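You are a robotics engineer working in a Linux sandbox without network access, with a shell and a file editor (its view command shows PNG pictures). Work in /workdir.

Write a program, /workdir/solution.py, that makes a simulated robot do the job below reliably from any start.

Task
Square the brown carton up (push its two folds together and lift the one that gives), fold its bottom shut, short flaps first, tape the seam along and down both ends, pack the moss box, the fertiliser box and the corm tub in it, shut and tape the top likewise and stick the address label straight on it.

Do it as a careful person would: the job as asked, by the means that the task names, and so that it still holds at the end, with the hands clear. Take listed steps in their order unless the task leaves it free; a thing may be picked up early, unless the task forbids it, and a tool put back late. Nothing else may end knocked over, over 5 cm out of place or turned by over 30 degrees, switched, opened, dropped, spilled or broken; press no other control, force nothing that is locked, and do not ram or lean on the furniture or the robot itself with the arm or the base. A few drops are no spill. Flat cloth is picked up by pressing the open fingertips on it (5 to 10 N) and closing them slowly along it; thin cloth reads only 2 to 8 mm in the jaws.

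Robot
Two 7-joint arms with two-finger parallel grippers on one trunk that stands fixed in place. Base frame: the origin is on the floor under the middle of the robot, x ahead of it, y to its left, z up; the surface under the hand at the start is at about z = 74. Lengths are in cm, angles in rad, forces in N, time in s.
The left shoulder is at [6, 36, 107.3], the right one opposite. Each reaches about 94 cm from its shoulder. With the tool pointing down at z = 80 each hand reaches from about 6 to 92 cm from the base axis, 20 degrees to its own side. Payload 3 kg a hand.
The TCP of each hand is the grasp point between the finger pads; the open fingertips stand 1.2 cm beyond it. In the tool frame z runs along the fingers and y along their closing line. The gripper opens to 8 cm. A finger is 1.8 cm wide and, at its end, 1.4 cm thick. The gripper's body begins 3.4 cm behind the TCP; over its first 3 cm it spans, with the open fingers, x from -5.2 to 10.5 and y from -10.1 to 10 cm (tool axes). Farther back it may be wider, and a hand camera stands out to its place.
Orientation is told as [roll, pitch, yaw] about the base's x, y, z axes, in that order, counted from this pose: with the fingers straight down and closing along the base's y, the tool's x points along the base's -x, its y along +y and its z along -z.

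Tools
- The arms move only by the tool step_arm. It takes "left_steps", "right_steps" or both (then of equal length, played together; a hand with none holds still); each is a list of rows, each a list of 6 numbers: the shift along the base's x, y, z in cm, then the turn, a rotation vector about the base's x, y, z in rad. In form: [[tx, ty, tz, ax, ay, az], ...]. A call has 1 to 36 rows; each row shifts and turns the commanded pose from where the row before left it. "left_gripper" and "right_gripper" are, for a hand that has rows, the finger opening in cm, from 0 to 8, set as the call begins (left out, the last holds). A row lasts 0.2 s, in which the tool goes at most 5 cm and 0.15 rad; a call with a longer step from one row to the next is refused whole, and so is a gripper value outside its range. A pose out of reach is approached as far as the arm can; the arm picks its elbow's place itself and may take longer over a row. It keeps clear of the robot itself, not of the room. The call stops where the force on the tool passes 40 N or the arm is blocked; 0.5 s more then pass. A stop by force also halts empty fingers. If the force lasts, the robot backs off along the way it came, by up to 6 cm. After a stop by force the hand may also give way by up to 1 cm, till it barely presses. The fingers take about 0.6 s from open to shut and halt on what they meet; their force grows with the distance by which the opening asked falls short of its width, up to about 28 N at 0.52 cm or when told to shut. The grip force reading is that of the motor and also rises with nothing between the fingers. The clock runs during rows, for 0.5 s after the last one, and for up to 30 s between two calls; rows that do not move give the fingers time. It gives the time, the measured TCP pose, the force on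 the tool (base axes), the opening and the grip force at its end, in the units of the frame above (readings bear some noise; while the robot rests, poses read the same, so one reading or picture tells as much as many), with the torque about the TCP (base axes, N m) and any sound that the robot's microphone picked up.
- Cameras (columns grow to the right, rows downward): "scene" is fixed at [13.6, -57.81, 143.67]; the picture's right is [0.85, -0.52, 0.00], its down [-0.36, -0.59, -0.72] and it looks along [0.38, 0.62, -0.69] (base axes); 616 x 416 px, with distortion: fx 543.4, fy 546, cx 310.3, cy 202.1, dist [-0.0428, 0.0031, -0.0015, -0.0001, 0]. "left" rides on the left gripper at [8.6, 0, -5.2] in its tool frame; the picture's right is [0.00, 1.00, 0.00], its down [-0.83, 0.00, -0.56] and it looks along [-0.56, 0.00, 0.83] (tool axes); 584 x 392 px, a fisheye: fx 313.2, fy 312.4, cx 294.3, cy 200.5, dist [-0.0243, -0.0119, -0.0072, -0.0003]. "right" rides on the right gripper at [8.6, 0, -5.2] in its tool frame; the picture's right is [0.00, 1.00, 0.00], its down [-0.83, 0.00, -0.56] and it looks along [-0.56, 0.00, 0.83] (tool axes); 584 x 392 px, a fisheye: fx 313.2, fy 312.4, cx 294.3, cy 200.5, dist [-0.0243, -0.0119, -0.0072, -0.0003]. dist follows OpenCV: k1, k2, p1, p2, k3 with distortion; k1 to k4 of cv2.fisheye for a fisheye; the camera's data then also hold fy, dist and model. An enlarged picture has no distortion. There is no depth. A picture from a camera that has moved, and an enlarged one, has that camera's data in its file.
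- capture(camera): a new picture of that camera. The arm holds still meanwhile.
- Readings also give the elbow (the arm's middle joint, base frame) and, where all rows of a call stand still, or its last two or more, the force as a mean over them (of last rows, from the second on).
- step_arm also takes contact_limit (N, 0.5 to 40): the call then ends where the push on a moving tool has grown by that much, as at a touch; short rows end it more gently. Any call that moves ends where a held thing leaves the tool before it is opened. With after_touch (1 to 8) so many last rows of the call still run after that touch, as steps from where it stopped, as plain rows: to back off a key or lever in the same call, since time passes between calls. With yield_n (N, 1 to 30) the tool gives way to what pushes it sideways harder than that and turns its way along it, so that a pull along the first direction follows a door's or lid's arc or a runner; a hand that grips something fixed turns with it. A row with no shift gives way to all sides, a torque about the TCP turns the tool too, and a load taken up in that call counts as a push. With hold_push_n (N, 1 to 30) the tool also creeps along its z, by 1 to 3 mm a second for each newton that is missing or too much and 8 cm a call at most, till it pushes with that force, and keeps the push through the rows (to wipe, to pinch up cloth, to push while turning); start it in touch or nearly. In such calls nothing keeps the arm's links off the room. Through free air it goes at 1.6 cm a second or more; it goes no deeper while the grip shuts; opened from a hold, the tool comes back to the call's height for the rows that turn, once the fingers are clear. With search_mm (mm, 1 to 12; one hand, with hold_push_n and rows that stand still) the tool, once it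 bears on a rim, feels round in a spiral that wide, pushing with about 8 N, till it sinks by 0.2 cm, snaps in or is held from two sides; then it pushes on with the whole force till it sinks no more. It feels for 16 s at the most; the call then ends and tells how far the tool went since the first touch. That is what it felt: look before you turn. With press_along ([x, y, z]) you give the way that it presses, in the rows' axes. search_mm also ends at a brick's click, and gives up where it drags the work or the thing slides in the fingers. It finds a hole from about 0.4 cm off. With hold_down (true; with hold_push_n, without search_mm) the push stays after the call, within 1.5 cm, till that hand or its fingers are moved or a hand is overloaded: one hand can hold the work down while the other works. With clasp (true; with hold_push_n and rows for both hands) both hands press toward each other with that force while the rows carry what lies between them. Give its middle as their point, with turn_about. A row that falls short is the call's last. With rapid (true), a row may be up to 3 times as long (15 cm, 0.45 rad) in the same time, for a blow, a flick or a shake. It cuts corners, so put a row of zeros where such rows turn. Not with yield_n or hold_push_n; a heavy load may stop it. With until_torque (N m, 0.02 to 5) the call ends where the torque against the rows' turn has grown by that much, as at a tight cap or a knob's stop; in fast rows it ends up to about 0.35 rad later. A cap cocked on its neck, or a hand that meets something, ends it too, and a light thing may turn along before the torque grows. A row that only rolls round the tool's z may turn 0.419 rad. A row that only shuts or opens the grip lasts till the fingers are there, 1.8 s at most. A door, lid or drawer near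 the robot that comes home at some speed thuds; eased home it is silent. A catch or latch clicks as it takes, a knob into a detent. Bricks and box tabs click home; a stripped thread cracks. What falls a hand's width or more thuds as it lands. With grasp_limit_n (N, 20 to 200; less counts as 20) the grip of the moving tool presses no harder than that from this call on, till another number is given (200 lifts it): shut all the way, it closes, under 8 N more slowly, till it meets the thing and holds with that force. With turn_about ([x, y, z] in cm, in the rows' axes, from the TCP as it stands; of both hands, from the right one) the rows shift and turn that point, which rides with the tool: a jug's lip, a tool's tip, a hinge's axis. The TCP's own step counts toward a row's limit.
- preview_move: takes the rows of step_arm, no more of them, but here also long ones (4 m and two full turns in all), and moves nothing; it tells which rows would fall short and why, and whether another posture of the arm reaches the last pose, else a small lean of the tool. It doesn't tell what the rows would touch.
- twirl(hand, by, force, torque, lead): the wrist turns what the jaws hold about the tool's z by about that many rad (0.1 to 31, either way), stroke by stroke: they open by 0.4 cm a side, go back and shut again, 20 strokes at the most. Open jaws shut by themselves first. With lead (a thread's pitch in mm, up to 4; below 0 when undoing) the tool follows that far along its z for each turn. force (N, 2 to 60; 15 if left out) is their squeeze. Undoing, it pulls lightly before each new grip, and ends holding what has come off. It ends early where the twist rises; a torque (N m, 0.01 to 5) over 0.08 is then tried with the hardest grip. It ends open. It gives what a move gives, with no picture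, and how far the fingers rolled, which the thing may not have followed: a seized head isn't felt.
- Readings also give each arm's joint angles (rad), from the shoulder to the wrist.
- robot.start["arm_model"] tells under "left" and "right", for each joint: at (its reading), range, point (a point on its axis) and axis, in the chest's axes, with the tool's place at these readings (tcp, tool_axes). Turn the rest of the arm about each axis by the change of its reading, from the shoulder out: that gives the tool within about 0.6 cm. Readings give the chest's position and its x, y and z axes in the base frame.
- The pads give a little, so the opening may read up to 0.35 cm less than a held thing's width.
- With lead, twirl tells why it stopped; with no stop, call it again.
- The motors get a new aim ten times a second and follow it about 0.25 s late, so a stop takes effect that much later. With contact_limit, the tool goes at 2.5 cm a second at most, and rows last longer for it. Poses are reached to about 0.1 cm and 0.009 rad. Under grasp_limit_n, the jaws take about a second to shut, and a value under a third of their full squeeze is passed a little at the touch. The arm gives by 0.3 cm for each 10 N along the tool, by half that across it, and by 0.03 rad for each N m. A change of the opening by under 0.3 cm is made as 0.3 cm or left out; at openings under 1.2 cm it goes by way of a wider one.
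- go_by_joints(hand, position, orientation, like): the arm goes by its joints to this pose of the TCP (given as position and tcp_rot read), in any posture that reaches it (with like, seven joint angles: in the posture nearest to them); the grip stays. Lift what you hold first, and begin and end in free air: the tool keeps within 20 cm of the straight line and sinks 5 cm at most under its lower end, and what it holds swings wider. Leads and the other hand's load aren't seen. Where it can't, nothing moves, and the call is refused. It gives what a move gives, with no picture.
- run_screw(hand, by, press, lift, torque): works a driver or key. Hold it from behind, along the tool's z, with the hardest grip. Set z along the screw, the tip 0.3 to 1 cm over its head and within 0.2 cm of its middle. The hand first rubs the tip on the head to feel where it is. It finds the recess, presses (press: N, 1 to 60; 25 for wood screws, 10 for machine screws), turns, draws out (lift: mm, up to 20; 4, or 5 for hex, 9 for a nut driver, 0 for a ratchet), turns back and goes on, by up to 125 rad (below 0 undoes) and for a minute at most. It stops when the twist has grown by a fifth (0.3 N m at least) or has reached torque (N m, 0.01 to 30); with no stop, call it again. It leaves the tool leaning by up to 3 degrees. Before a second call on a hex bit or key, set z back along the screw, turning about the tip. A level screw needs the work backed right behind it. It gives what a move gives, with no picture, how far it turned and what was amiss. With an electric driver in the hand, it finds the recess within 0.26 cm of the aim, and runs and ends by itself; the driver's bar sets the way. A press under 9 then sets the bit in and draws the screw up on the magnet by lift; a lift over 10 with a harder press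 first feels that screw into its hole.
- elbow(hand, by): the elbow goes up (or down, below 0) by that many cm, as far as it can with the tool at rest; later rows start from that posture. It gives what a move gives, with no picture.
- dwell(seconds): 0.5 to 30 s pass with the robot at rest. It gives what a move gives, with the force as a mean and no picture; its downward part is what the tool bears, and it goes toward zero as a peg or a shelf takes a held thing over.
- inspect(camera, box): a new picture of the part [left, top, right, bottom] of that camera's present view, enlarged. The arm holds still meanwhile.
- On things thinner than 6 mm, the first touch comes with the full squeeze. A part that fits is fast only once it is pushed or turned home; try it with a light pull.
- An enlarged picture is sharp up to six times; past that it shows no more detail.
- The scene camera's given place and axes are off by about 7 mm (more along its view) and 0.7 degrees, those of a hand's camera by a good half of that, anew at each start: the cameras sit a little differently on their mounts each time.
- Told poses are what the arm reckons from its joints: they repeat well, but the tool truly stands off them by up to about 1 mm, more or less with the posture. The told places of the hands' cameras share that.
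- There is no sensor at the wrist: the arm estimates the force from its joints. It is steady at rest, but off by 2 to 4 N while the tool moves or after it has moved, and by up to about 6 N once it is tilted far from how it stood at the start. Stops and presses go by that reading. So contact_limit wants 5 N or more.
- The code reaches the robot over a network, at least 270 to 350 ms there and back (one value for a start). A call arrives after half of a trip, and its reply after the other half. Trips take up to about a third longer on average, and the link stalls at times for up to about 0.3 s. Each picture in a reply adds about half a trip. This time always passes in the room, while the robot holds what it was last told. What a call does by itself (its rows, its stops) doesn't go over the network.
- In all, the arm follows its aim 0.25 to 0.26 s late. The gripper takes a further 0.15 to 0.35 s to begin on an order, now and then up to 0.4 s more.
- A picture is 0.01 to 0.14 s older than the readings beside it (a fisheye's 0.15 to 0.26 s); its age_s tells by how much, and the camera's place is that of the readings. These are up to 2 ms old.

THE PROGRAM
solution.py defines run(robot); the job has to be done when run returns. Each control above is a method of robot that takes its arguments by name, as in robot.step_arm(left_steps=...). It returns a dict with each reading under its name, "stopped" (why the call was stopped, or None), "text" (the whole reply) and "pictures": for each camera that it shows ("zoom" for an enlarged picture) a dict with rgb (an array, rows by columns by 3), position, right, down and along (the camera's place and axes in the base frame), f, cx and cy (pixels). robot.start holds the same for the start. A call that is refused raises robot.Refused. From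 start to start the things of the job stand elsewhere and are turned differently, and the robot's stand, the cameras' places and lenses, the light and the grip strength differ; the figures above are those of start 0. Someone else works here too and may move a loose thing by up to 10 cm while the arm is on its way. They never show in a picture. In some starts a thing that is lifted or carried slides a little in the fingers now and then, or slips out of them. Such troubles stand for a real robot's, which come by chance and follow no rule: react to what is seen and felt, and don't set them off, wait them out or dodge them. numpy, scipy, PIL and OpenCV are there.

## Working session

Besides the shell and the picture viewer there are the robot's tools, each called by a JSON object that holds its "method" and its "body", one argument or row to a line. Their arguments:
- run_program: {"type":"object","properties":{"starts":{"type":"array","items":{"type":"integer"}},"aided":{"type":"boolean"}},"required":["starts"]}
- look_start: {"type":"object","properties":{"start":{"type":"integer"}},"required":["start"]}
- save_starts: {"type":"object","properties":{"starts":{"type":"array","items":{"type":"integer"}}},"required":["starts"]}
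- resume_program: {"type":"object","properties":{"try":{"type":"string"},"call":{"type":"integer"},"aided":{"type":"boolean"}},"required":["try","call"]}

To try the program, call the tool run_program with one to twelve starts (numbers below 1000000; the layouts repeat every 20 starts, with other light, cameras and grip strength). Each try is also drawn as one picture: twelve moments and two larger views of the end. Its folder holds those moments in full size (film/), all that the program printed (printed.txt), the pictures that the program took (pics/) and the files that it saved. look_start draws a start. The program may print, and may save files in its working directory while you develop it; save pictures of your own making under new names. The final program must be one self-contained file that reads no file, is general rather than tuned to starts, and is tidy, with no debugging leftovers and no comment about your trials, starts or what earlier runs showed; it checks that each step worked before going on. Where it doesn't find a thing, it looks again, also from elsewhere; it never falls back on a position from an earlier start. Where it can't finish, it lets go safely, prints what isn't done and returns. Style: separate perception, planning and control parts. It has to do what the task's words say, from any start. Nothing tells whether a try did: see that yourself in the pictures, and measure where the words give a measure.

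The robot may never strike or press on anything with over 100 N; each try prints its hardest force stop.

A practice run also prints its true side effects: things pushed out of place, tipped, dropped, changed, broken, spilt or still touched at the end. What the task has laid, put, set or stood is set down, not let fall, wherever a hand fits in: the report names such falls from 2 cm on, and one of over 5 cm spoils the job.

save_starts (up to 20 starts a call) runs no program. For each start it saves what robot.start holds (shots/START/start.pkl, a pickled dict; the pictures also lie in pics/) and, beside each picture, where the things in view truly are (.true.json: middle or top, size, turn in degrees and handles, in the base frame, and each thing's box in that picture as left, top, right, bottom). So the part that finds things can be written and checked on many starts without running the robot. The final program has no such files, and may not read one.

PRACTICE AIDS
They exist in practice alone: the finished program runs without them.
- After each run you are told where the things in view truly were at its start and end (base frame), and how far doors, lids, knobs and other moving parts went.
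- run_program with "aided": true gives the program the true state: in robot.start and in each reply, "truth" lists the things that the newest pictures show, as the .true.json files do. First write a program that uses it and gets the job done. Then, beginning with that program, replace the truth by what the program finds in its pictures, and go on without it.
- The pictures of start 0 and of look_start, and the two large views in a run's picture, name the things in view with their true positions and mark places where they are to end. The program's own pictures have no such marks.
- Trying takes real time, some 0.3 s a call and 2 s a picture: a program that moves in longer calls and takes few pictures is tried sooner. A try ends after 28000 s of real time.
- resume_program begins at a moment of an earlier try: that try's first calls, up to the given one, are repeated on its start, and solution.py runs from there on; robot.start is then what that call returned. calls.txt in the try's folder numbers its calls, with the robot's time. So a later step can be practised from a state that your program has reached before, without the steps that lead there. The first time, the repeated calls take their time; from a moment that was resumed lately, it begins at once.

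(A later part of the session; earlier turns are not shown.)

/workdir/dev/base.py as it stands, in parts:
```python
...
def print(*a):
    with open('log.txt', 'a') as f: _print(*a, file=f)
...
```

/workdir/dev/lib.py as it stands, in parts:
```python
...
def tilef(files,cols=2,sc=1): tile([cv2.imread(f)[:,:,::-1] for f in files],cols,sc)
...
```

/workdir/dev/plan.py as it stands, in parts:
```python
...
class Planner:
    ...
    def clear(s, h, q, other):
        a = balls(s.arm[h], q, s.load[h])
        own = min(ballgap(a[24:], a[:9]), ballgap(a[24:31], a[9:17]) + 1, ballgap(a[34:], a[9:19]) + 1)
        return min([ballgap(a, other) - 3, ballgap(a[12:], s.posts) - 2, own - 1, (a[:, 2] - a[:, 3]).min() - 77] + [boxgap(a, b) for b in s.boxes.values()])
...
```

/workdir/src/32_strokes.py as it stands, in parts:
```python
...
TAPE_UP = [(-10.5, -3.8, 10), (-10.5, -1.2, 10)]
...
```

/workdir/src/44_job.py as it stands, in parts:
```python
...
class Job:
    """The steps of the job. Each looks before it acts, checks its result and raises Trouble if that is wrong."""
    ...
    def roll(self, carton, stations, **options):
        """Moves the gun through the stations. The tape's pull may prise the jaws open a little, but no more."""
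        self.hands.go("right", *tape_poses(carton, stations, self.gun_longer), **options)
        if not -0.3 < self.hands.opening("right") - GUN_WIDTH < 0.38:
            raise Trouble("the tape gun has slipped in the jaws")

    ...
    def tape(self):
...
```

View /tmp/b.png

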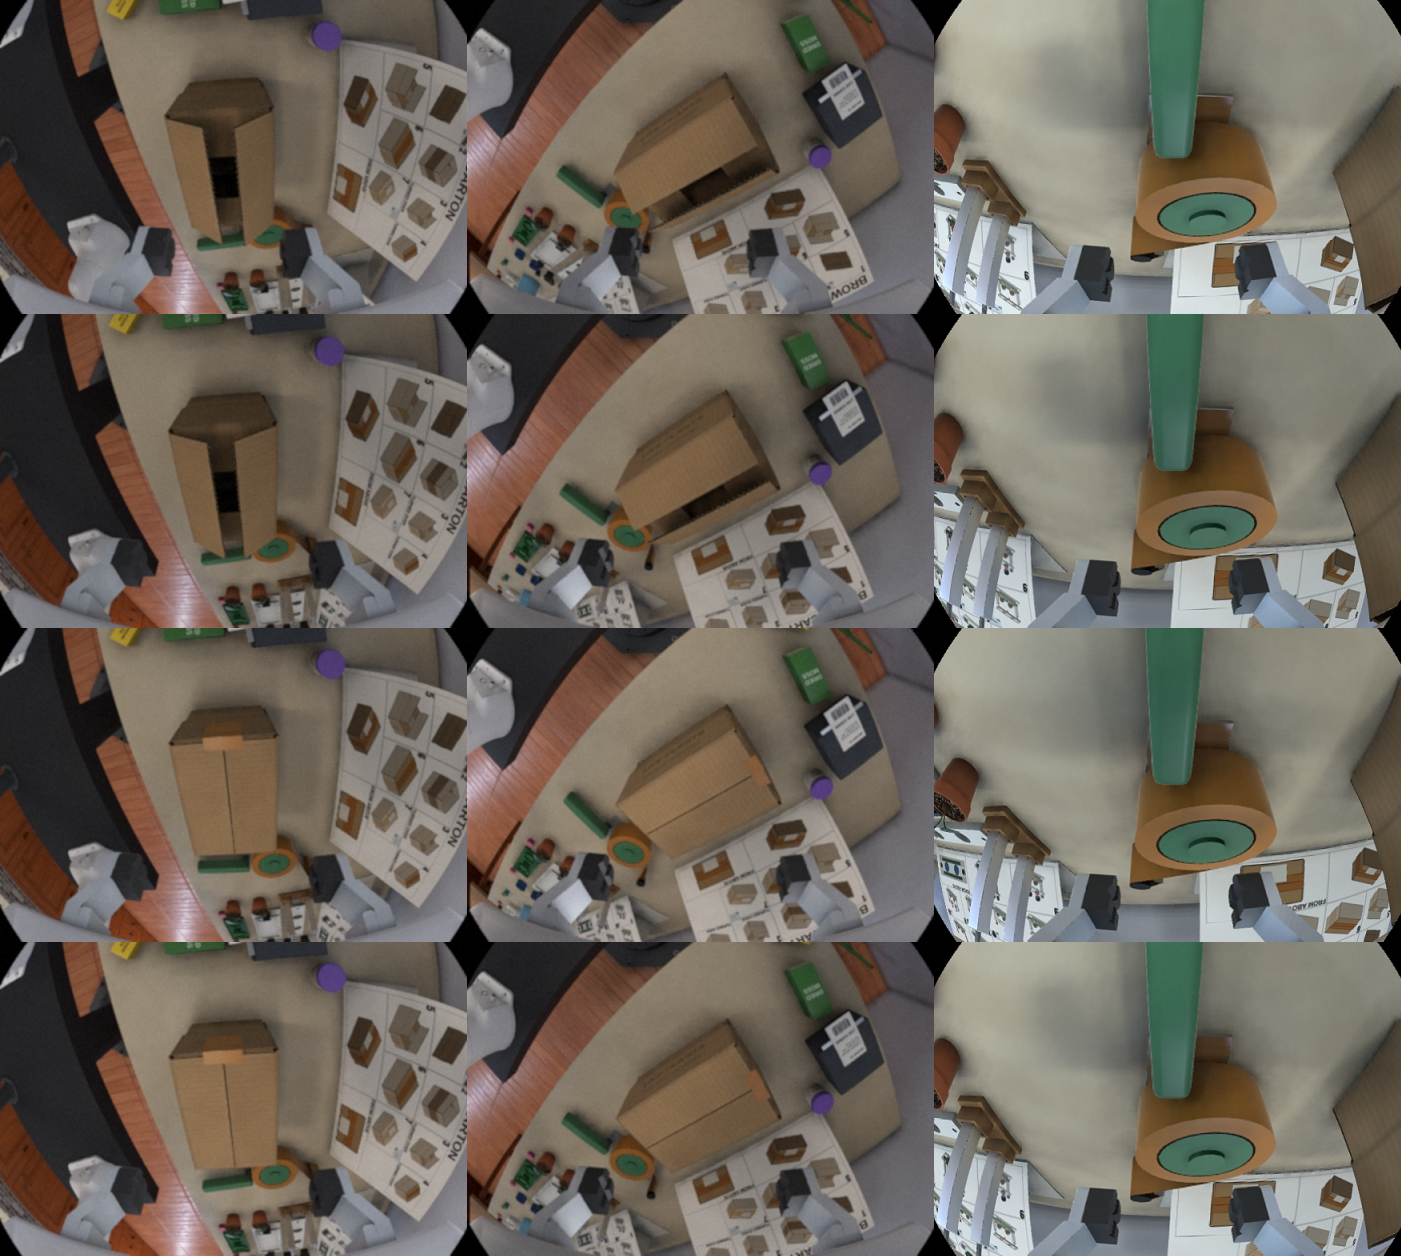

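View /tmp/a.png

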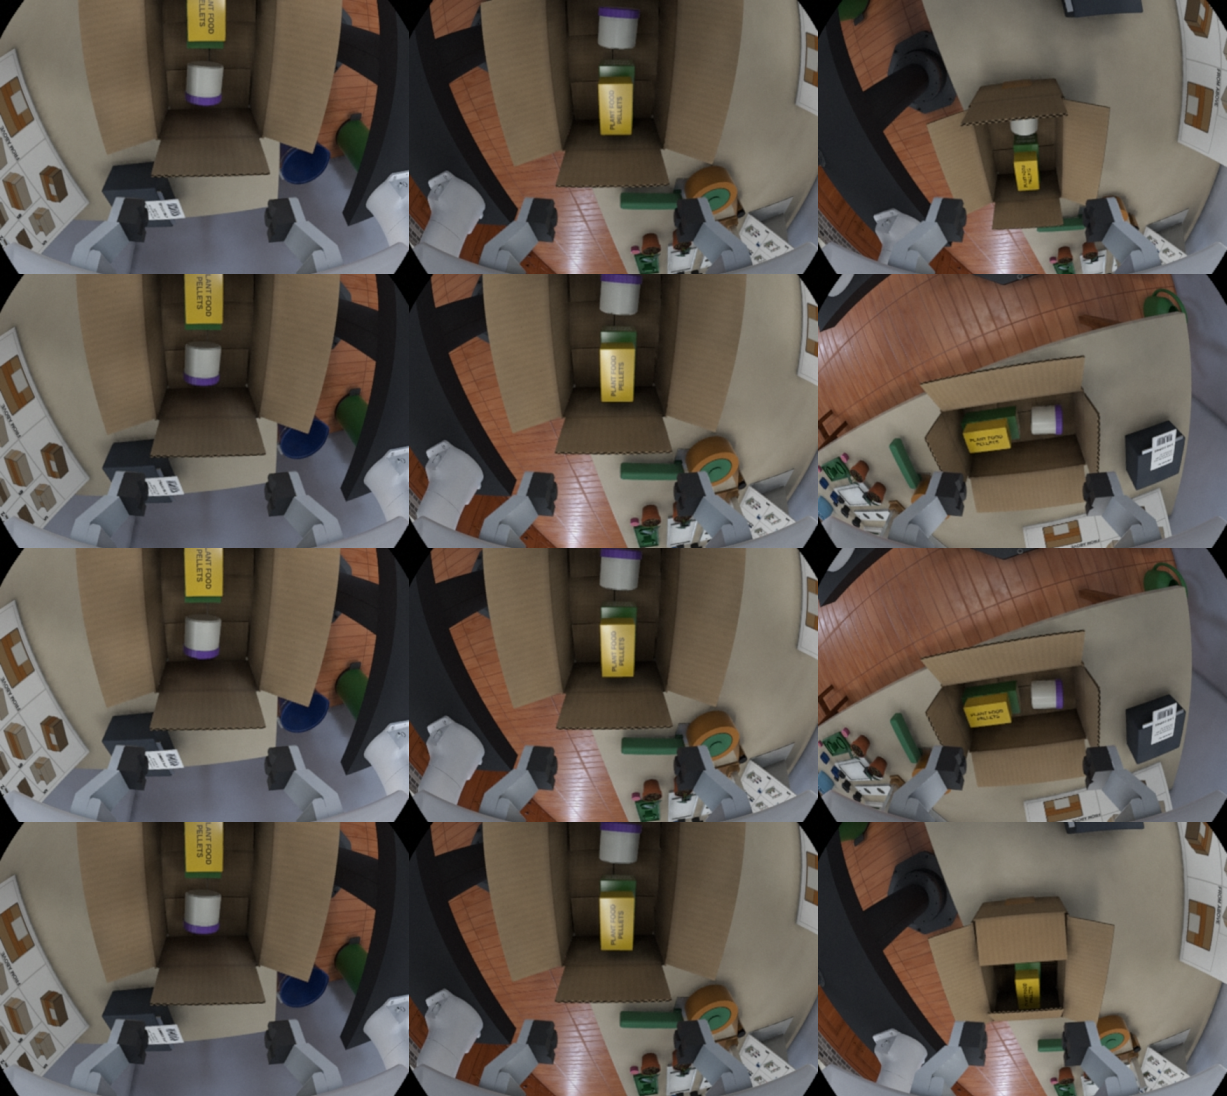

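```bash
cd /workdir; cat dev/tail.py | cut -c1-210; python3 - <<'E'
exec(open('/workdir/dev/lib.py').read())
d='runs/096_start187/pics/'
tilef([d+x+'.png' for x in '038_left 057_left 375_left 424_left'.split()],4,0.6)
E
sed -n 405,432p runs/096_start187/calls.txt | tr '\n' ';'
```

```text
# ---------------- DEV TAIL ----------------
import os, pickle, sys, traceback, base64, time as _time
_L=open('log.txt','w')
def log(*a):
    _L.write(' '.join(map(str,a))+'\n'); _L.flush()
print=lambda *a: log('PRINT',*a)
def _f(v,n=1): return '('+' '.join('%.*f'%(n,x) for x in v)+')'
class _D: n=0; truth={}; shots=[]; fits=[]; last={}; stage=''
class _Proxy:
    def __init__(s,r): s._r=r; s.start=r.start; s.Refused=r.Refused
    def __getattr__(s,name):
        fn=getattr(s._r,name)
        def call(**k):
            try: rep=fn(**k)
            except s._r.Refused as e:
                log('  REFUSED',name,str(e)[:120]); raise
            _D.n+=1
            fr=sys._getframe(1); chain=[]
            while fr:
                if type(fr.f_locals.get('self')).__name__=='Job' or fr.f_code.co_name=='roll': chain.append('%s:%d'%(fr.f_code.co_name,fr.f_lineno-JOB_LINE))
                fr=fr.f_back
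            heard=[l[6:].strip() for l in rep.get('text','').splitlines() if l.startswith('heard:')]
            hs=[h for h in HANDS if h+'_steps' in k or k.get('hand')==h or k.get('camera')==h]
            txt="" if name in("capture","preview_move") else ' '.join('%s%s F%s o%.2f'%(h[0].upper(),_f(rep[h+'_position']),_f(rep[h+'_ft_force'],0),rep[h+'_opening']) for h in (hs or HANDS))
            if name=='go_by_joints': txt+=' q'+_f(rep[hs[0]+'_joint angles'])
            n0=_D.n
            if name in('step_arm','dwell') and chain and any(c.split(':')[0] in PEEK for c in chain[:1+(chain[0][:4]=='roll')]):
                T={}
                for cam in('left','right','scene'):
                    r2=s._r.capture(camera=cam); _D.n+=1; T.update({x['name']:x for x in r2.get('truth') or []})
                    cv2.imwrite('p%d%s.png'%(n0,cam[0]),r2['pictures'][cam]['rgb'][:,:,::-1])
                try: t=true_of(T,Carton(0,0,0)); txt+=' |%s y%.0f %s'%(_f(t[0][:2]),t[1],t[2])
                except Exception: pass
                for nm in PEEK_THINGS:
                    if nm in T: txt+=' |%s%s y%.0f t%s'%(nm[:4],_f(T[nm]['centre']),T[nm]['yaw'],T[nm]['tilt'])
            if 'M' in PEEK and name!='capture': txt+=' M'+_f(rep[(hs or HANDS)[-1]+'_moment'],2)
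            log('  #%d %s %s %s'%(n0,name[:4],'' if not chain else chain[0] if chain[0][:4]!='roll' or len(chain)<2 else chain[1],txt),*(['STOP',rep['stopped'][:70]] if rep.get('stopped') else []),*heard)
            if name=='capture':
                _D.truth=rep.get('truth') or []
                for x in _D.truth:
                    if x['name'] in GOODS or x['name'] in('green tape gun','label feeder','brown carton'):
                        c=vec(*x['centre']); o=_D.last.get(x['name'])
                        if o is not None and np.linalg.norm(c-o)>0.5 and x['name']!='brown carton': log('  MOVED',x['name'],_f(o),'->',_f(c))
                        _D.last[x['name']]=c
            return rep
        return call
_shoot=Hands.shoot
def shoot(s,hand):
    sh=_shoot(s,hand); sh.n=_D.n; sh.truth=_D.truth
    _D.shots.append(dict(n=sh.n,hand=hand,picture=sh.picture,tool=sh.tool,opening=sh.opening,partner=sh.partner,truth=sh.truth,stage=_D.stage)); return sh
Hands.shoot=shoot
def true_of(T,thing):
    g=lambda n:T.get('brown carton '+n); C=lambda x:vec(*x['centre'])
    if isinstance(thing,(Carton,FlatCarton)):
        e=None
        for n,s in (('front top flap',1),('front bottom flap',-1),('back top flap',-1),('back bottom flap',1)):
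            if g(n): e=s*unit(g(n)['axis']); break
        if e is None: return None
        yaw=math.degrees(math.atan2(e[1],e[0])); t=None
        for n in ('left wall','right wall','back wall'):
            if g(n): t=-unit(g(n)['axis'])
        if isinstance(thing,FlatCarton): m=C(T['brown carton'])+6.5*e
        elif g('left wall') and g('right wall'): m=(C(g('left wall'))+C(g('right wall')))/2
        elif 'brown carton' in T and g('back wall'): m=(C(T['brown carton'])+C(g('back wall')))/2
        else: return None
        fl=' '.join(b[0].upper()+','.join('%d'%round(g(a+' '+b+' flap')['now']) if g(a+' '+b+' flap') else '?' for a in('left','right','front','back')) for b in('top','bottom'))
        return m,yaw,'z%.1f w%s %s'%(m[2],g('left wall') and round(g('left wall')['now']),fl),180
    name={Gun:'green tape gun',Feeder:'label feeder',Label:'address label'}.get(type(thing)) or thing.name
    if name not in T: return None
    x=T[name]; yaw=x['yaw']+(90 if x['size'][0]<x['size'][1] or isinstance(thing,Feeder) else 0)
    return C(x),yaw,'z%.1f tilt%s'%(x['centre'][2],x['tilt']),360 if isinstance(thing,Gun) else 90 if isinstance(thing,Feeder) else 180
_fit=fit_outline
def fit_outline(views,colour,guesses,*a,**k):
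    r=_fit(views,colour,guesses,*a,**k)
    T={x['name']:x for v in views for x in v.shot.truth}; th=r or guesses[0]
    try: t=true_of(T,th)
    except Exception as e: t=None
    txt=''
    if t: d=vec(th.x,th.y,0)-t[0]; txt='ERR %.2f %.2f %.1f | %s'%(d@th.along,d@th.side,wrap(th.yaw-t[1],t[3]),t[2])
    log('  FIT',type(th).__name__,getattr(th,'name','')[:4],'None' if r is None else _f(th.values()),'v%d'%len(views),txt)
    _D.fits.append(dict(ns=[v.shot.n for v in views],colour=colour,guesses=[(type(g).__name__,dict(g.__dict__)) for g in guesses],a=a,k=k,stage=_D.stage))
    return r
_share=coloured_share
def coloured_share(views,colour,points):
    r=_share(views,colour,points); log('  SHARE',colour,'%.2f'%r); return r
_unt=untaped_parts
def untaped_parts(c,views):
    prof=[]
    def D(p,q,n): return np.nanmax([-1]+[warmth(v,p,n)-warmth(v,q,n) for v in views])
    for inw in inwards(c):
        top=c.middle+4.8*Z-Carton.LONG*inw; W=lambda d,s:patch(top-d*Z+s*c.side,0.1*Z,0.5*c.side)
        prof.append('%.1f'%(0.25*sum(D(W(d,0),W(d,4.8),-inw)>0.09 for d in np.arange(0.125,8,0.25))))
    W=lambda a,s:patch(c.middle+4.8*Z+a*c.along+s*c.side,0.5*c.along,0.05*c.side)
    mid=['%.1f'%np.mean([s for s in np.arange(-5,5,0.2) if D(W(a,s),W(a,5.8),Z)>0.15] or [9]) for a in(-8,8)]
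    r=_unt(c,views); log('  TAPE down',*prof,'off',*mid,r); return r
def _pack(o):
    if isinstance(o,(Thing,World,Bench,Box,Grip)): return ('@',type(o).__name__,_pack(o.__dict__))
    if isinstance(o,Stage): return ('$','SQUARING' if o is SQUARING else 'BOTTOM' if o is BOTTOM else 'TOP' if o is TOP else 'TURNING')
    if isinstance(o,dict): return {_pack(k):_pack(v) for k,v in o.items()}
    if isinstance(o,list): return [_pack(v) for v in o]
    return o
def _unpack(o):
    if isinstance(o,tuple) and len(o) and isinstance(o[0],str) and o[0]=='@':
        x=object.__new__(globals()[o[1]]); x.__dict__.update(_unpack(o[2])); return x
    if isinstance(o,tuple) and len(o) and isinstance(o[0],str) and o[0]=='$': return globals()[o[1]]
    if isinstance(o,dict): return {_unpack(k):_unpack(v) for k,v in o.items()}
    if isinstance(o,list): return [_unpack(v) for v in o]
    return o
_JOB=[]
_steps=Job.steps
class _Stop(BaseException): pass
def steps(job):
    _JOB.append(job); out=[]; first=0
    if RESUME:
        st=_unpack(pickle.loads(base64.b64decode(RESUME))); first=st['k']; _D.n=st['n']
        job.__dict__.update(st['job']); job.held=job.lost=None; job.eyes.mounts,job.eyes.tables=st['eyes']; job.planner.__init__(st['start']); job.note()
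    for k,(name,fn) in enumerate(_steps(job)):
        def step(k=k,name=name,fn=fn):
            if k>LAST: raise _Stop
            _D.stage=name; log('STEP',k,name,'call',_D.n,'t=%.0f'%job.hands.reading['t'])
            if k and not os.path.exists('state%d.pkl'%k): pickle.dump(_pack(dict(k=k,n=_D.n,start=_JOB[1],eyes=(job.eyes.mounts,job.eyes.tables),job={a:b for a,b in job.__dict__.items() if a not in('hands','pla
            try: fn()
            except Trouble as e:
                if STRICT: log('TROUBLE',k,e); raise _Stop
                raise
            if k==1: log('  PLACES',[_f(p.values()[:3]) for p in job.places.values()])
        if k>=first: out.append((name,step))
    _JOB.append(st['start'] if RESUME else {k:job.hands.robot.start[k] for k in('arm_model','chest position','chest axes')})
    return [('exp',lambda:exp(job))] if 'exp' in globals() else out
Job.steps=steps
_run=run
def run(robot):
    if RESUME: robot.start.update(pickle.loads(base64.b64decode(RESUME))['start'])
    try: _run(_Proxy(robot)); log('END')
    except _Stop: log('END (limit)')
    except Exception: log('CRASH',traceback.format_exc()[-700:])
    for sh in _D.shots:
        cv2.imwrite('s%d.png'%sh['n'],sh['picture']['rgb'][:,:,::-1]); sh['picture']={k:v for k,v in sh['picture'].items() if k!='rgb'}
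    pickle.dump(dict(shots=_D.shots,fits=_D.fits,eyes=(_JOB[0].eyes.mounts,_JOB[0].eyes.tables)),open('data.pkl','wb'))
405 925.8 s capture;406 930.3 s go_by_joints;407 932.9 s go_by_joints;408 934.6 s go_by_joints;409 936.2 s go_by_joints;410 936.6 s capture;411 939.1 s go_by_joints;412 942.1 s go_by_joints;413 942.4 s capture;414 945.5 s go_by_joints;415 945.8 s capture;416 949.0 s go_by_joints;417 949.3 s capture;418 953.3 s go_by_joints;419 953.6 s capture;420 956.3 s go_by_joints;421 956.6 s capture;422 959.4 s go_by_joints;423 959.7 s capture;424 962.2 s step_arm;425 966.4 s go_by_joints;426 966.7 s capture;427 969.5 s go_by_joints;428 969.8 s capture;429 972.3 s go_by_joints;430 976.2 s go_by_joints;431 976.5 s capture;432 979.3 s go_by_joints;
```

View /tmp/a.png

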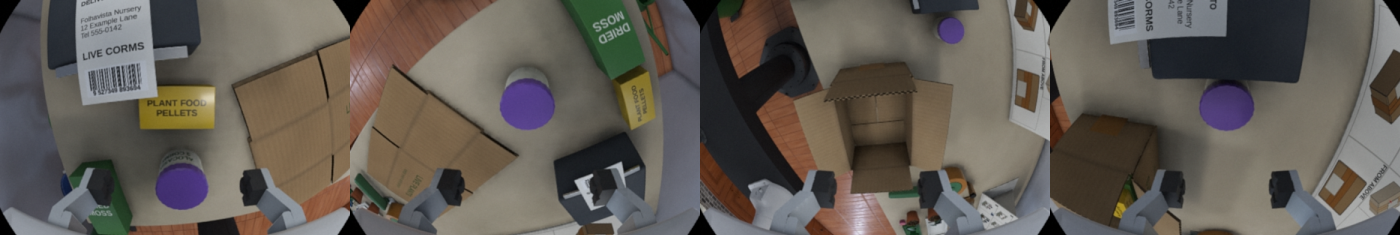

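```bash
cd /workdir; STRICT=1 PEEK="anchor_tape pack M" THINGS="corm tub,moss box,green tape gun" ./build 12; grep -n "GRIP_DEPTH" src/*.py | head; sed -n '/^def pile_top/,/^def label_grip/p' src/32_strokes.py | head -40
```

```text
smoke ok
src/34_layout.py:242:GRIP_DEPTH, PITCHES = 1.3, (0, 20, 35)
src/34_layout.py:265:        middle = (TIP - GRIP_DEPTH + height / 2) * Z
src/34_layout.py:278:        pose = article.at(0, 0, article.top - GRIP_DEPTH) - TIP * tool[:, 2], tool
src/44_job.py:360:        inward, low = -np.sign(along), max(79.9, pile_top(self.heights, along) + TIP - GRIP_DEPTH + 0.1)
def pile_top(heights, along):
    """The height to which goods of these heights fill the carton at that place."""
    return TABLE + 0.8 + sum(height for name, height in heights.items() if PACKING[name] == along)


def short_flap_limits(heights):
    """The angles at which the left and the right short flap press lightly on the goods."""
    depths = [Carton.MIDDLE["upright"] + 4.05 - pile_top(heights, along) for along in sorted(set(PACKING.values()))]
    return [96.5 + math.degrees(math.asin(min(depth / Carton.FLAP, 1.0))) for depth in depths]


def pack_pose(carton, along, z):
    """The hand over the carton's long axis, its camera over the other half."""
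    return carton.at(along, 0, z), axes_zx(-Z, -np.sign(along) * carton.along)


LABEL_BALLS = np.array(row_of_balls((0, 0, 3), (0, 0, 7), 3.2, 3))


def label_grip(label):
```

{"method": "run_program", "body": {
  "starts": [185,187],
  "aided": true
}}

```text
start 185: the program ran to its end; ended at 522 s after 257 calls; force stops 0; side effects: carton back bottom is still touched; carton front bottom is still touched; cp gun is still touched; picture: runs/097_start185/film.png
truly, at the start (base frame, cm): brown carton middle [43.9, -5.8, 74.2], turned -106.0 degrees; moss box middle [47.5, 16.4, 76.0], turned -98.0 degrees; brown carton inside top [40.1, -4.6, 80.8], turned -106.0 degrees; fertiliser box middle [36.7, 20.2, 75.5], turned -136.0 degrees; corm tub middle [35.1, 11.2, 76.6], turned -95.0 degrees; address label middle [57.0, 16.6, 81.5], turned -90.0 degrees; brown carton back top flap middle [47.8, -20.4, 75.0], turned to 0.0 degrees (shut 90.0, open 0.0); brown carton right top flap middle [46.4, -23.7, 74.4], turned to -0.0 degrees (shut 90.0, open 0.0); brown carton back wall middle [40.2, -18.2, 75.0], turned to 178.0 degrees (shut 90.0, open 0.0); green tape gun middle [49.9, -36.3, 76.9], turned 3.0 degrees; brown carton right wall middle [39.2, -21.6, 74.4], turned to 2.0 degrees (shut 90.0, open 0.0); brown carton front top flap middle [51.5, -8.0, 74.2], turned to 0.0 degrees (shut 90.0, open 0.0); brown carton left top flap middle [52.1, -4.5, 74.8], turned to 0.0 degrees (shut 90.0, open 0.0); label feeder middle [61.0, 16.6, 77.7], turned -90.0 degrees; brown carton back bottom flap middle [32.7, -16.0, 75.0], turned to 0.0 degrees (shut 90.0, open 0.0); brown carton left wall middle [44.9, -2.4, 74.8], turned to 2.0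 degrees (shut 90.0, open 0.0)
truly, at the end (base frame, cm): brown carton middle [41.3, -8.8, 85.1], turned -95.0 degrees; moss box middle [47.5, 16.4, 76.0], turned -98.0 degrees; brown carton inside top [47.9, -9.3, 89.1], turned -95.0 degrees; fertiliser box middle [36.7, 20.2, 75.5], turned -136.0 degrees; corm tub middle [67.9, 6.8, 76.6], turned -125.0 degrees; address label middle [57.0, 16.6, 81.5], turned -90.0 degrees; brown carton right bottom flap middle [47.4, -16.3, 89.3], turned to 90.0 degrees (shut 90.0, open 0.0); brown carton back bottom flap middle [51.2, -9.8, 89.7], turned to 90.4 degrees (shut 90.0, open 0.0); brown carton front bottom flap middle [44.5, -9.0, 89.7], turned to 90.4 degrees (shut 90.0, open 0.0); green tape gun middle [49.6, 5.1, 108.3], turned 85.0 degrees; brown carton right wall middle [47.1, -19.6, 85.1], turned to 89.0 degrees (shut 90.0, open 0.0); brown carton back wall middle [54.6, -10.1, 85.1], turned to 91.0 degrees (shut 90.0, open 0.0); brown carton left bottom flap middle [48.4, -2.6, 89.3], turned to 90.0 degrees (shut 90.0, open 0.0); brown carton right top flap middle [47.1, -19.6, 77.6], turned to -0.0 degrees (shut 90.0, open 0.0); brown carton front top flap middle [41.7, -8.8, 77.2], turned to 7.7 degrees (shut 90.0, open 0.0); brown carton back top flap middle [54.6, -10.1, 77.3], turned to -0.7 degrees (shut 90.0, open 0.0)
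truly, parts that move: brown carton back top flap turns from 90 (shut) to 0 (open) degrees: 0 at the start, -0.9 to 3.5 on the way, -0.7 at the end; brown carton right top flap turns from 90 (shut) to 0 (open) degrees: -0 at the start, -0 to -0 on the way, -0 at the end; brown carton back wall turns from 90 (shut) to 0 (open) degrees: 178 at the start, 45.3 to 178 on the way, 91 at the end; brown carton right wall turns from 90 (shut) to 0 (open) degrees: 2 at the start, 2 to 134.7 on the way, 89 at the end; brown carton front top flap turns from 90 (shut) to 0 (open) degrees: 0 at the start, 0 to 13.5 on the way, 7.7 at the end; brown carton left top flap turns from 90 (shut) to 0 (open) degrees: 0 at the start, 0 to 0 on the way, 0 at the end; brown carton back bottom flap turns from 90 (shut) to 0 (open) degrees: 0 at the start, -0.3 to 90.4 on the way, 90.4 at the end; brown carton left wall turns from 90 (shut) to 0 (open) degrees: 2 at the start, 2 to 134.7 on the way, 89 at the end

start 187: the program ran to its end; ended at 842 s after 378 calls; force stops 0; side effects: none; picture: runs/097_start187/film.png
truly, at the start (base frame, cm): brown carton middle [55.2, -8.5, 74.2], turned -73.0 degrees; moss box middle [51.0, 20.8, 76.0], turned -87.0 degrees; brown carton inside top [51.4, -9.7, 80.8], turned -73.0 degrees; fertiliser box middle [61.6, 10.1, 75.5], turned -97.0 degrees; corm tub middle [54.1, 10.5, 76.6], turned 101.0 degrees; address label middle [67.7, 13.8, 81.5], turned -92.0 degrees; brown carton back wall middle [59.0, -20.9, 75.0], turned to 178.0 degrees (shut 90.0, open 0.0); brown carton back bottom flap middle [51.5, -23.3, 75.0], turned to 0.0 degrees (shut 90.0, open 0.0); brown carton back top flap middle [66.6, -18.6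, 75.0], turned to 0.0 degrees (shut 90.0, open 0.0); brown carton front bottom flap middle [47.6, -10.9, 74.2], turned to 0.0 degrees (shut 90.0, open 0.0); brown carton left wall middle [54.1, -5.2, 74.8], turned to 2.0 degrees (shut 90.0, open 0.0); brown carton left bottom flap middle [47.0, -7.4, 74.8], turned to 0.0 degrees (shut 90.0, open 0.0); brown carton front top flap middle [62.7, -6.2, 74.2], turned to 0.0 degrees (shut 90.0, open 0.0); label feeder middle [71.7, 13.6, 77.7], turned -92.0 degrees; brown carton left top flap middle [61.3, -3.0, 74.8], turned to 0.0 degrees (shut 90.0, open 0.0); green tape gun middle [64.8, -40.6, 76.9], turned -14.0 degrees
truly, at the end (base frame, cm): brown carton middle [60.4, -11.7, 78.7], turned -101.0 degrees; moss box middle [53.4, -14.6, 76.7], turned 169.0 degrees; fertiliser box middle [60.9, 13.8, 75.5], turned 179.0 degrees; corm tub middle [72.0, 4.0, 76.6], turned 41.0 degrees; address label middle [67.7, 13.8, 81.5], turned -92.0 degrees; label feeder middle [71.7, 13.6, 77.7], turned -92.0 degrees; brown carton left wall middle [55.9, -0.5, 78.7], turned to 88.7 degrees (shut 90.0, open 0.0); brown carton left top flap middle [55.9, -0.5, 86.2], turned to -0.1 degrees (shut 90.0, open 0.0); brown carton left bottom flap middle [55.3, -3.8, 74.6], turned to 89.9 degrees (shut 90.0, open 0.0); square post middle [71.7, -59.5, 83.2], turned -90.0 degrees; seedling pot middle [54.5, -59.5, 78.0], turned 170.0 degrees; seedling pot middle [63.0, -59.5, 78.0], turned -170.0 degrees; square post middle [78.3, -59.5, 83.2], turned -90.0 degrees; brown carton back wall middle [47.3, -9.3, 78.7], turned to 91.3 degrees (shut 90.0, open 0.0); light module middle [49.6, -65.2, 74.9], turned 90.0 degrees; brown carton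 front top flap middle [63.2, -12.3, 85.1], turned to -57.5 degrees (shut 90.0, open 0.0)
truly, parts that move: brown carton back wall turns from 90 (shut) to 0 (open) degrees: 178 at the start, 45.1 to 178 on the way, 91.3 at the end; brown carton back bottom flap turns from 90 (shut) to 0 (open) degrees: 0 at the start, -1.2 to 90.4 on the way, 90 at the end; brown carton back top flap turns from 90 (shut) to 0 (open) degrees: 0 at the start, -99 to 3.1 on the way, -57.2 at the end; brown carton front bottom flap turns from 90 (shut) to 0 (open) degrees: 0 at the start, -1.1 to 90.4 on the way, 90.2 at the end; brown carton left wall turns from 90 (shut) to 0 (open) degrees: 2 at the start, 2 to 134.9 on the way, 88.7 at the end; brown carton left bottom flap turns from 90 (shut) to 0 (open) degrees: 0 at the start, -4.4 to 133.9 on the way, 89.9 at the end; brown carton front top flap turns from 90 (shut) to 0 (open) degrees: 0 at the start, -99.7 to 14.5 on the way, -57.5 at the end; brown carton left top flap turns from 90 (shut) to 0 (open) degrees: 0 at the start, -4.4 to 0 on the way, -0.1 at the end
```

```bash
cd /workdir; grep -n "STEP 6" runs/097_start185/log.txt; awk '/STEP 5/{p=1} p' runs/097_start185/log.txt | grep -v "capt\| go_b" | tail -n 36 | cut -c1-250; echo; awk '/STEP 10/{p=1} p' runs/097_start187/log.txt | grep -v "capt" | tail -n 22 | cut -c1-260
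```

```text
208:STEP 6 tape the bottom call 183 t=424
  #166 step fold_long_flaps:427 R(53.1 -9.9 100.1) F(0 1 1) o3.04 M(0.07 -0.12 -0.09)
  #167 step fold_long_flaps:429 R(59.9 -7.4 103.0) F(-1 -0 -0) o5.04 M(0.05 -0.23 -0.11)
  #168 step fold_long_flaps:430 R(60.0 -7.5 96.0) F(-2 0 0) o5.04 M(0.16 -0.40 -0.03)
  #169 step fold_long_flaps:431 R(52.4 -6.8 91.6) F(-1 -2 12) o5.02 M(-0.06 -0.30 0.14)
  #170 dwel fold_long_flaps:432 L(46.6 -9.3 91.0) F(1 -0 13) o5.04 R(52.3 -6.8 91.5) F(-1 -1 10) o5.02 M(-0.06 -0.27 0.08)
  #171 step fold_long_flaps:433 L(43.5 -8.9 94.7) F(1 1 -1) o5.04 R(56.0 -7.2 95.8) F(-2 0 0) o5.04 M(0.00 -0.22 -0.11)
  #172 step fold_long_flaps:434 L(40.5 -8.7 101.8) F(2 -0 -0) o5.04 R(58.0 -7.4 108.0) F(-1 2 -1) o5.04 M(-0.08 -0.11 -0.03)
  FIT Carton  (48.3 -9.5 -94.4 3.8 90.0 90.0 55.1 50.2) v4 ERR 0.06 0.04 0.1 | z85.1 w89 T?,0,5,1 B88,87,53,49
STEP 6 tape the bottom call 183 t=424
  FIT Gun  (49.8 -36.3 3.0) v1 ERR -0.07 0.04 0.0 | z76.9 tilt0
  FIT Gun  (50.0 -36.2 3.4) v1 ERR 0.12 0.06 0.4 | z76.9 tilt0
  #188 step take_gun:486 R(45.7 -38.2 80.0) F(0 -0 0) o4.54 M(0.19 -0.03 -0.05)
  #189 step take_gun:487 R(45.8 -38.2 76.8) F(-0 -1 -1) o4.54 M(0.28 -0.06 0.05)
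  #190 step take_gun:489 R(45.8 -38.2 76.8) F(-0 -1 -0) o2.20 M(0.36 -0.17 0.00)
  #191 step take_gun:495 R(45.7 -38.2 79.8) F(1 -1 -5) o2.20 M(0.15 0.32 -0.09)
  #192 step take_gun:496 R(45.7 -38.3 85.7) F(-0 1 -5) o2.20 M(0.06 0.22 -0.17)
  #193 step travel:28 R(57.9 -37.9 108.8) F(1 1 -5) o2.20 M(-0.07 0.32 -0.12)
  #198 step hold_shut:444 L(47.5 -14.8 96.4) F(2 0 -1) o8.00 M(-0.19 0.02 0.09)
  #199 step hold_shut:445 L(47.5 -14.8 92.3) F(4 -1 7) o8.00 M(-0.41 0.12 0.35)
  #200 step hold_shut:446 L(47.5 -14.9 91.2) F(2 -1 18) o8.00 M(-0.03 -0.07 -0.04)
  #204 step start_tape:544 R(49.3 2.8 104.8) F(-2 1 -6) o2.20 M(0.02 -0.32 0.32)
  #205 step anchor_tape:523 R(49.2 2.8 104.7) F(-3 1 -6) o2.20 |(48.0 -9.3) y-95 z85.1 wNone T?,0,8,-1 B90,90,90,90 |corm(67.9 6.8 76.6) y-125 t0 |moss(47.5 16.4 76.0) y-98 t0 |gree(49.4 5.2 100.8) y91 t91 M(0.00 -0.22 0.35)
  #209 step anchor_tape:525 R(49.1 1.1 107.3) F(-2 5 -6) o2.24 |(48.0 -9.3) y-95 z85.1 w89 T?,0,8,-1 B90,90,90,90 |corm(67.9 6.8 76.6) y-125 t0 |moss(47.5 16.4 76.0) y-98 t0 |gree(49.3 3.8 103.6) y89 t91 M(0.65 -0.29 0.21)
  #213 step anchor_tape:528 R(49.3 2.9 107.2) F(-1 1 -6) o2.20 |(48.0 -9.3) y-95 z85.1 w89 T?,0,8,-1 B90,90,90,90 |corm(67.9 6.8 76.6) y-125 t0 |moss(47.5 16.4 76.0) y-98 t0 |gree(49.4 5.3 103.3) y90 t91 M(0.03 -0.25 0.29)
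  #217 step anchor_tape:523 R(49.3 2.9 104.7) F(-2 3 -4) o2.20 |(47.9 -9.4) y-95 z85.1 wNone T?,0,8,-1 B90,90,90,90 |corm(67.9 6.8 76.6) y-125 t0 |moss(47.5 16.4 76.0) y-98 t0 |gree(49.4 5.3 100.8) y90 t91 M(-0.20 -0.37 0.46)
  #221 step anchor_tape:525 R(49.1 0.8 107.2) F(0 5 -6) o2.28 |(48.0 -9.5) y-95 z85.1 w89 T?,0,8,-1 B90,90,90,90 |corm(67.9 6.8 76.6) y-125 t0 |moss(47.5 16.4 76.0) y-98 t0 |gree(49.4 3.6 103.5) y88 t91 M(0.59 -0.20 0.21)
  #225 step anchor_tape:528 R(49.3 2.9 107.3) F(-1 0 -4) o2.20 |(48.0 -9.4) y-95 z85.1 w89 T?,0,8,-1 B90,90,90,90 |corm(67.9 6.8 76.6) y-125 t0 |moss(47.5 16.4 76.0) y-98 t0 |gree(49.5 5.3 103.2) y89 t91 M(0.12 -0.30 0.21)
  #229 step anchor_tape:523 R(49.3 2.9 104.7) F(-2 0 -4) o2.20 |(47.9 -9.4) y-95 z85.1 wNone T?,0,8,-1 B90,90,90,90 |corm(67.9 6.8 76.6) y-125 t0 |moss(47.5 16.4 76.0) y-98 t0 |gree(49.5 5.4 100.6) y89 t91 M(-0.01 -0.26 0.26)
  #233 step anchor_tape:525 R(49.0 -0.7 107.2) F(-1 4 -6) o2.28 |(48.0 -9.5) y-95 z85.1 w89 T?,0,8,-1 B90,90,90,90 |corm(67.9 6.8 76.6) y-125 t0 |moss(47.5 16.4 76.0) y-98 t0 |gree(49.3 2.3 103.5) y85 t90 M(0.57 -0.16 0.23)
  #237 step anchor_tape:528 R(49.2 1.3 107.1) F(-2 1 -5) o2.20 |(48.0 -9.5) y-95 z85.1 w89 T?,0,8,-1 B90,90,90,90 |corm(67.9 6.8 76.6) y-125 t0 |moss(47.5 16.4 76.0) y-98 t0 |gree(49.5 4.1 103.2) y85 t90 M(-0.01 -0.17 0.11)
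  #241 step anchor_tape:523 R(49.3 3.0 104.6) F(-1 2 -5) o2.20 |(48.0 -9.4) y-95 z85.1 wNone T?,0,8,-1 B90,90,90,90 |corm(67.9 6.8 76.6) y-125 t0 |moss(47.5 16.4 76.0) y-98 t0 |gree(49.5 5.4 100.5) y87 t90 M(-0.09 -0.08 0.35)
  #245 step anchor_tape:525 R(49.2 1.6 107.2) F(-2 4 -5) o2.34 |(48.0 -9.5) y-95 z85.1 w89 T?,0,8,-1 B90,90,90,90 |corm(67.9 6.8 76.6) y-125 t0 |moss(47.5 16.4 76.0) y-98 t0 |gree(49.5 4.2 103.0) y84 t90 M(0.70 -0.41 0.11)
  #249 step anchor_tape:528 R(49.4 4.2 107.2) F(-2 1 -4) o2.20 |(48.0 -9.5) y-95 z85.1 w89 T?,0,8,-1 B90,90,90,90 |corm(67.9 6.8 76.6) y-125 t0 |moss(47.5 16.4 76.0) y-98 t0 |gree(49.7 6.4 102.7) y84 t90 M(-0.09 -0.26 0.17)
  #253 step anchor_tape:529 R(49.3 2.2 112.3) F(-2 2 -5) o2.20 |(48.0 -9.4) y-95 z85.1 wNone T?,0,8,-1 B90,90,90,90 |corm(67.9 6.8 76.6) y-125 t0 |moss(47.5 16.4 76.0) y-98 t0 |gree(49.6 5.1 108.3) y85 t90 M(-0.02 -0.13 0.18)
TROUBLE 6 the tape does not stick to the carton
END (limit)

  #346 step take:146 L(51.1 20.8 86.8) F(-1 1 -2) o4.37 M(-0.05 -0.23 -0.30)
  #347 go_b travel:28 L(62.9 -4.1 113.8) F(-0 1 -2) o4.35 q(0.4 0.2 0.3 1.7 -0.3 0.9 -0.4) M(-0.03 -0.12 -0.07)
  #348 go_b travel:28 L(53.5 -13.6 100.0) F(-0 2 -1) o4.35 q(0.5 0.5 0.3 1.6 -0.2 1.1 -0.9) M(-0.12 -0.09 -0.16)
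  #349 step pack:363 L(53.5 -13.7 92.1) F(-1 1 -1) o4.35 |(54.0 -10.6) y-102 z78.7 w89 T0,0,-58,-57 B?,90,90,90 |corm(72.0 4.0 76.6) y41 t0 |moss(53.5 -13.5 89.9) y169 t0 M(0.05 -0.04 -0.10)
  #353 step pack:364 L(53.3 -14.7 82.3) F(-0 0 -0) o4.35 |(54.0 -10.6) y-102 z78.7 w89 T?,0,-58,-57 B90,90,90,90 |corm(72.0 4.0 76.6) y41 t0 |moss(53.3 -14.5 80.2) y169 t0 M(0.12 0.10 -0.04)
  #357 step pack:365 L(53.5 -14.8 80.5) F(1 3 12) o4.35 |(54.0 -10.6) y-102 z78.7 w89 T?,0,-80,-80 B90,90,90,90 |corm(72.0 4.0 76.6) y41 t0 |moss(53.4 -14.7 78.4) y169 t0 M(-0.09 0.26 0.06)
  #361 step let_go_of:152 L(53.5 -14.8 81.0) F(-0 3 1) o5.75 M(-0.21 0.09 -0.18)
  #362 step pack:367 L(53.4 -14.2 85.9) F(1 2 -2) o5.75 |(53.8 -10.5) y-102 z78.7 wNone T0,0,-58,-57 B90,90,90,90 |corm(72.0 4.0 76.6) y41 t0 |moss(53.4 -14.6 76.7) y169 t0 M(-0.12 0.15 -0.14)
  #366 step pack:368 L(53.5 -13.6 100.0) F(-0 1 -1) o5.75 |(53.8 -10.5) y-102 z78.7 w89 T0,0,-58,-57 B?,90,90,90 |corm(72.0 4.0 76.6) y41 t0 |moss(53.4 -14.6 76.7) y169 t0 M(-0.07 -0.06 -0.16)
  #370 go_b travel:28 L(53.5 -13.7 100.0) F(-0 1 -1) o5.75 q(0.5 0.5 0.3 1.6 -0.2 1.1 -0.8) M(-0.11 -0.06 -0.19)
  MOVED moss box (51.0 20.8 76.0) -> (53.4 -14.6 76.7)
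  SHARE green 0.14
STEP 11 pack the fertiliser box call 371 t=827
  #372 go_b travel:28 L(68.6 4.9 104.2) F(-0 2 -1) o5.75 q(0.3 0.3 0.1 1.8 -0.2 0.7 -0.1) M(-0.18 -0.24 -0.19)
  #373 go_b travel:28 L(61.0 21.8 85.9) F(1 1 -0) o5.75 q(0.2 0.4 0.1 2.2 -0.1 0.6 0.3) M(0.06 0.07 -0.07)
  FIT Article fert (61.1 21.8 -1.2) v1 ERR 0.15 -0.09 -0.2 | z75.5 tilt0
  #375 step close_in:126 L(61.2 21.8 81.0) F(-2 1 -0) o6.35 M(0.00 -0.10 -0.03)
  #376 step close_in:127 L(61.2 21.8 76.9) F(0 2 0) o6.35 M(-0.19 0.12 -0.04)
  #377 step take:138 L(61.2 21.8 76.9) F(0 2 0) o0.00 M(-0.19 0.14 -0.04)
  #378 step take:140 L(61.2 21.8 76.9) F(0 2 0) o6.45 M(-0.19 0.14 -0.04)
TROUBLE 11 the fertiliser box is not in the jaws
END (limit)
```

```bash
cd /workdir; python3 - <<'E'
import glob,re
for d in sorted(glob.glob('runs/08[5-9]*')+glob.glob('runs/09[0-3]*')):
    try: L=open(d+'/log.txt').read().splitlines()
    except: continue
    out=[];prev=None
    for l in L:
        m=re.search(r'step (anchor_tape|start_tape):(\d+) R\(.*?\) F\((.*?)\) o([\d.]+)(.*)',l)
        if m:
            F=list(map(float,m[3].split()))
            if float(m[4])>2.205 or 'rip' in m[5]:
                if m[1]=='anchor_tape' and prev: out.append('%+.0f/%s%s'%(F[1]-prev[1],m[4][2:],'R' if 'rip' in m[5] else '-'))
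            prev=F
    if out: print(d[5:],' '.join(out))
E
```

```text
085_start122 +4/20R
085_start125 +4/20R
085_start127 +8/21R +5/21R
085_start129 +4/24R +5/24R
085_start133 +3/23- +2/26R +3/23R +2/23R +4/26R
085_start134 +5/20R +6/20R +6/20R
087_start133 +5/23R
088_start133 +3/23R
089_start145 +4/20R +6/20R
089_start151 +6/20R +6/20R
089_start152 +4/23R +2/22R
089_start155 +5/21R +4/22R
089_start156 +5/20R +5/20R
089_start157 +7/23R +4/21R
089_start158 +6/20R +2/20R
089_start159 +5/20R
092_start160 +4/24R +5/23R
092_start161 +5/20R +4/22R
092_start162 +4/23R +3/23R
092_start163 +1/21- +3/21R +0/21- +3/21R
092_start164 +5/19R +7/19R
092_start166 +4/23R +4/23R
092_start168 +7/20R +7/20R
092_start179 +6/18R +6/18R
093_start165 +6/21R +7/21R
093_start167 +5/18R +5/22R
093_start169 +7/20R +4/21R
093_start170 +7/21R +5/20R
093_start172 +5/20R +6/20R
093_start173 +5/21R
093_start174 +5/18R +4/21R
093_start175 +8/22R +2/22R
093_start177 +6/20R +5/20R
093_start178 +5/18R +4/22R
```

```bash
cd /workdir; python3 - <<'E'
exec(open('/workdir/dev/lib.py').read())
d='runs/097_start185/'
ims=[cv2.imread(d+x+'.png') for x in 'p205l p209l p245l p209s p209r p245r'.split()]
cv2.imwrite('/tmp/a.png',np.vstack([np.hstack([cv2.resize(i,(500,336)) for i in ims[k:k+3]]) for k in (0,3)]))
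E
grep -h "grip_force\|grip force" -r start0/*.txt 2>/dev/null | head -3
```

```text
(no output)
```

View /tmp/a.png

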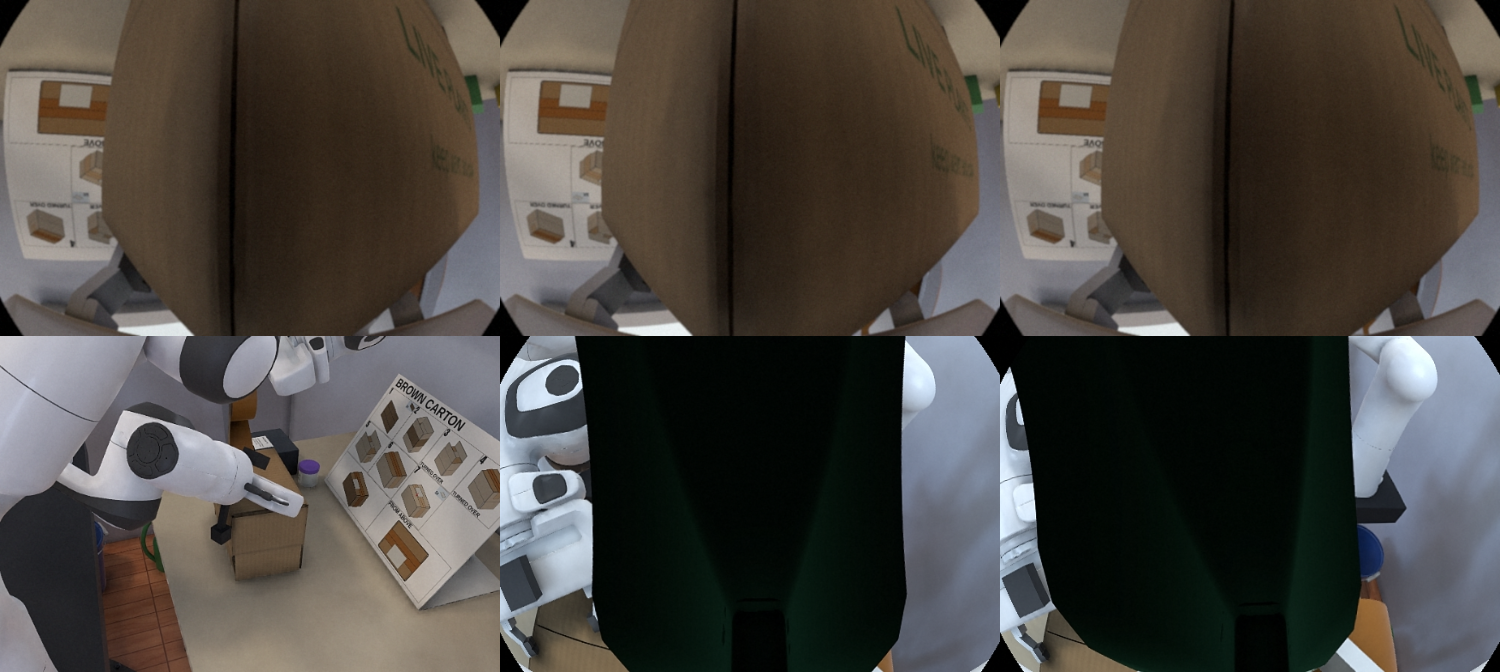

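```bash
cd /workdir; cat > /tmp/e1.py <<'E'
def exp(job):
    def anchor(self,carton):
        log('GRIPF',self.hands.reading['right_grip_force'])
        for far in (13.0,15.3,15.3):
            self.roll(carton,[(-far,-3.8,10)],step=1)
            self.hands.sounds.clear()
            self.roll(carton,[(-10.6,-3.8,10)],step=4.9)
            self.roll(carton,TAPE_UP[1:],step=0.3)
            log('GRIPF',self.hands.reading['right_grip_force'],self.hands.sounds)
            if 'rip' in self.hands.sounds: return
            self.roll(carton,[(-12.3,-1.2,10)],step=1)
        raise _Stop
    Job.anchor_tape=anchor
    try: job.tape()
    except Trouble as e: log('TROUBLE',e)
    raise _Stop
E
STRICT=1 PEEK=M EXP=/tmp/e1.py ./build 6 097_start185 6
```

```text
smoke ok
call 183
```

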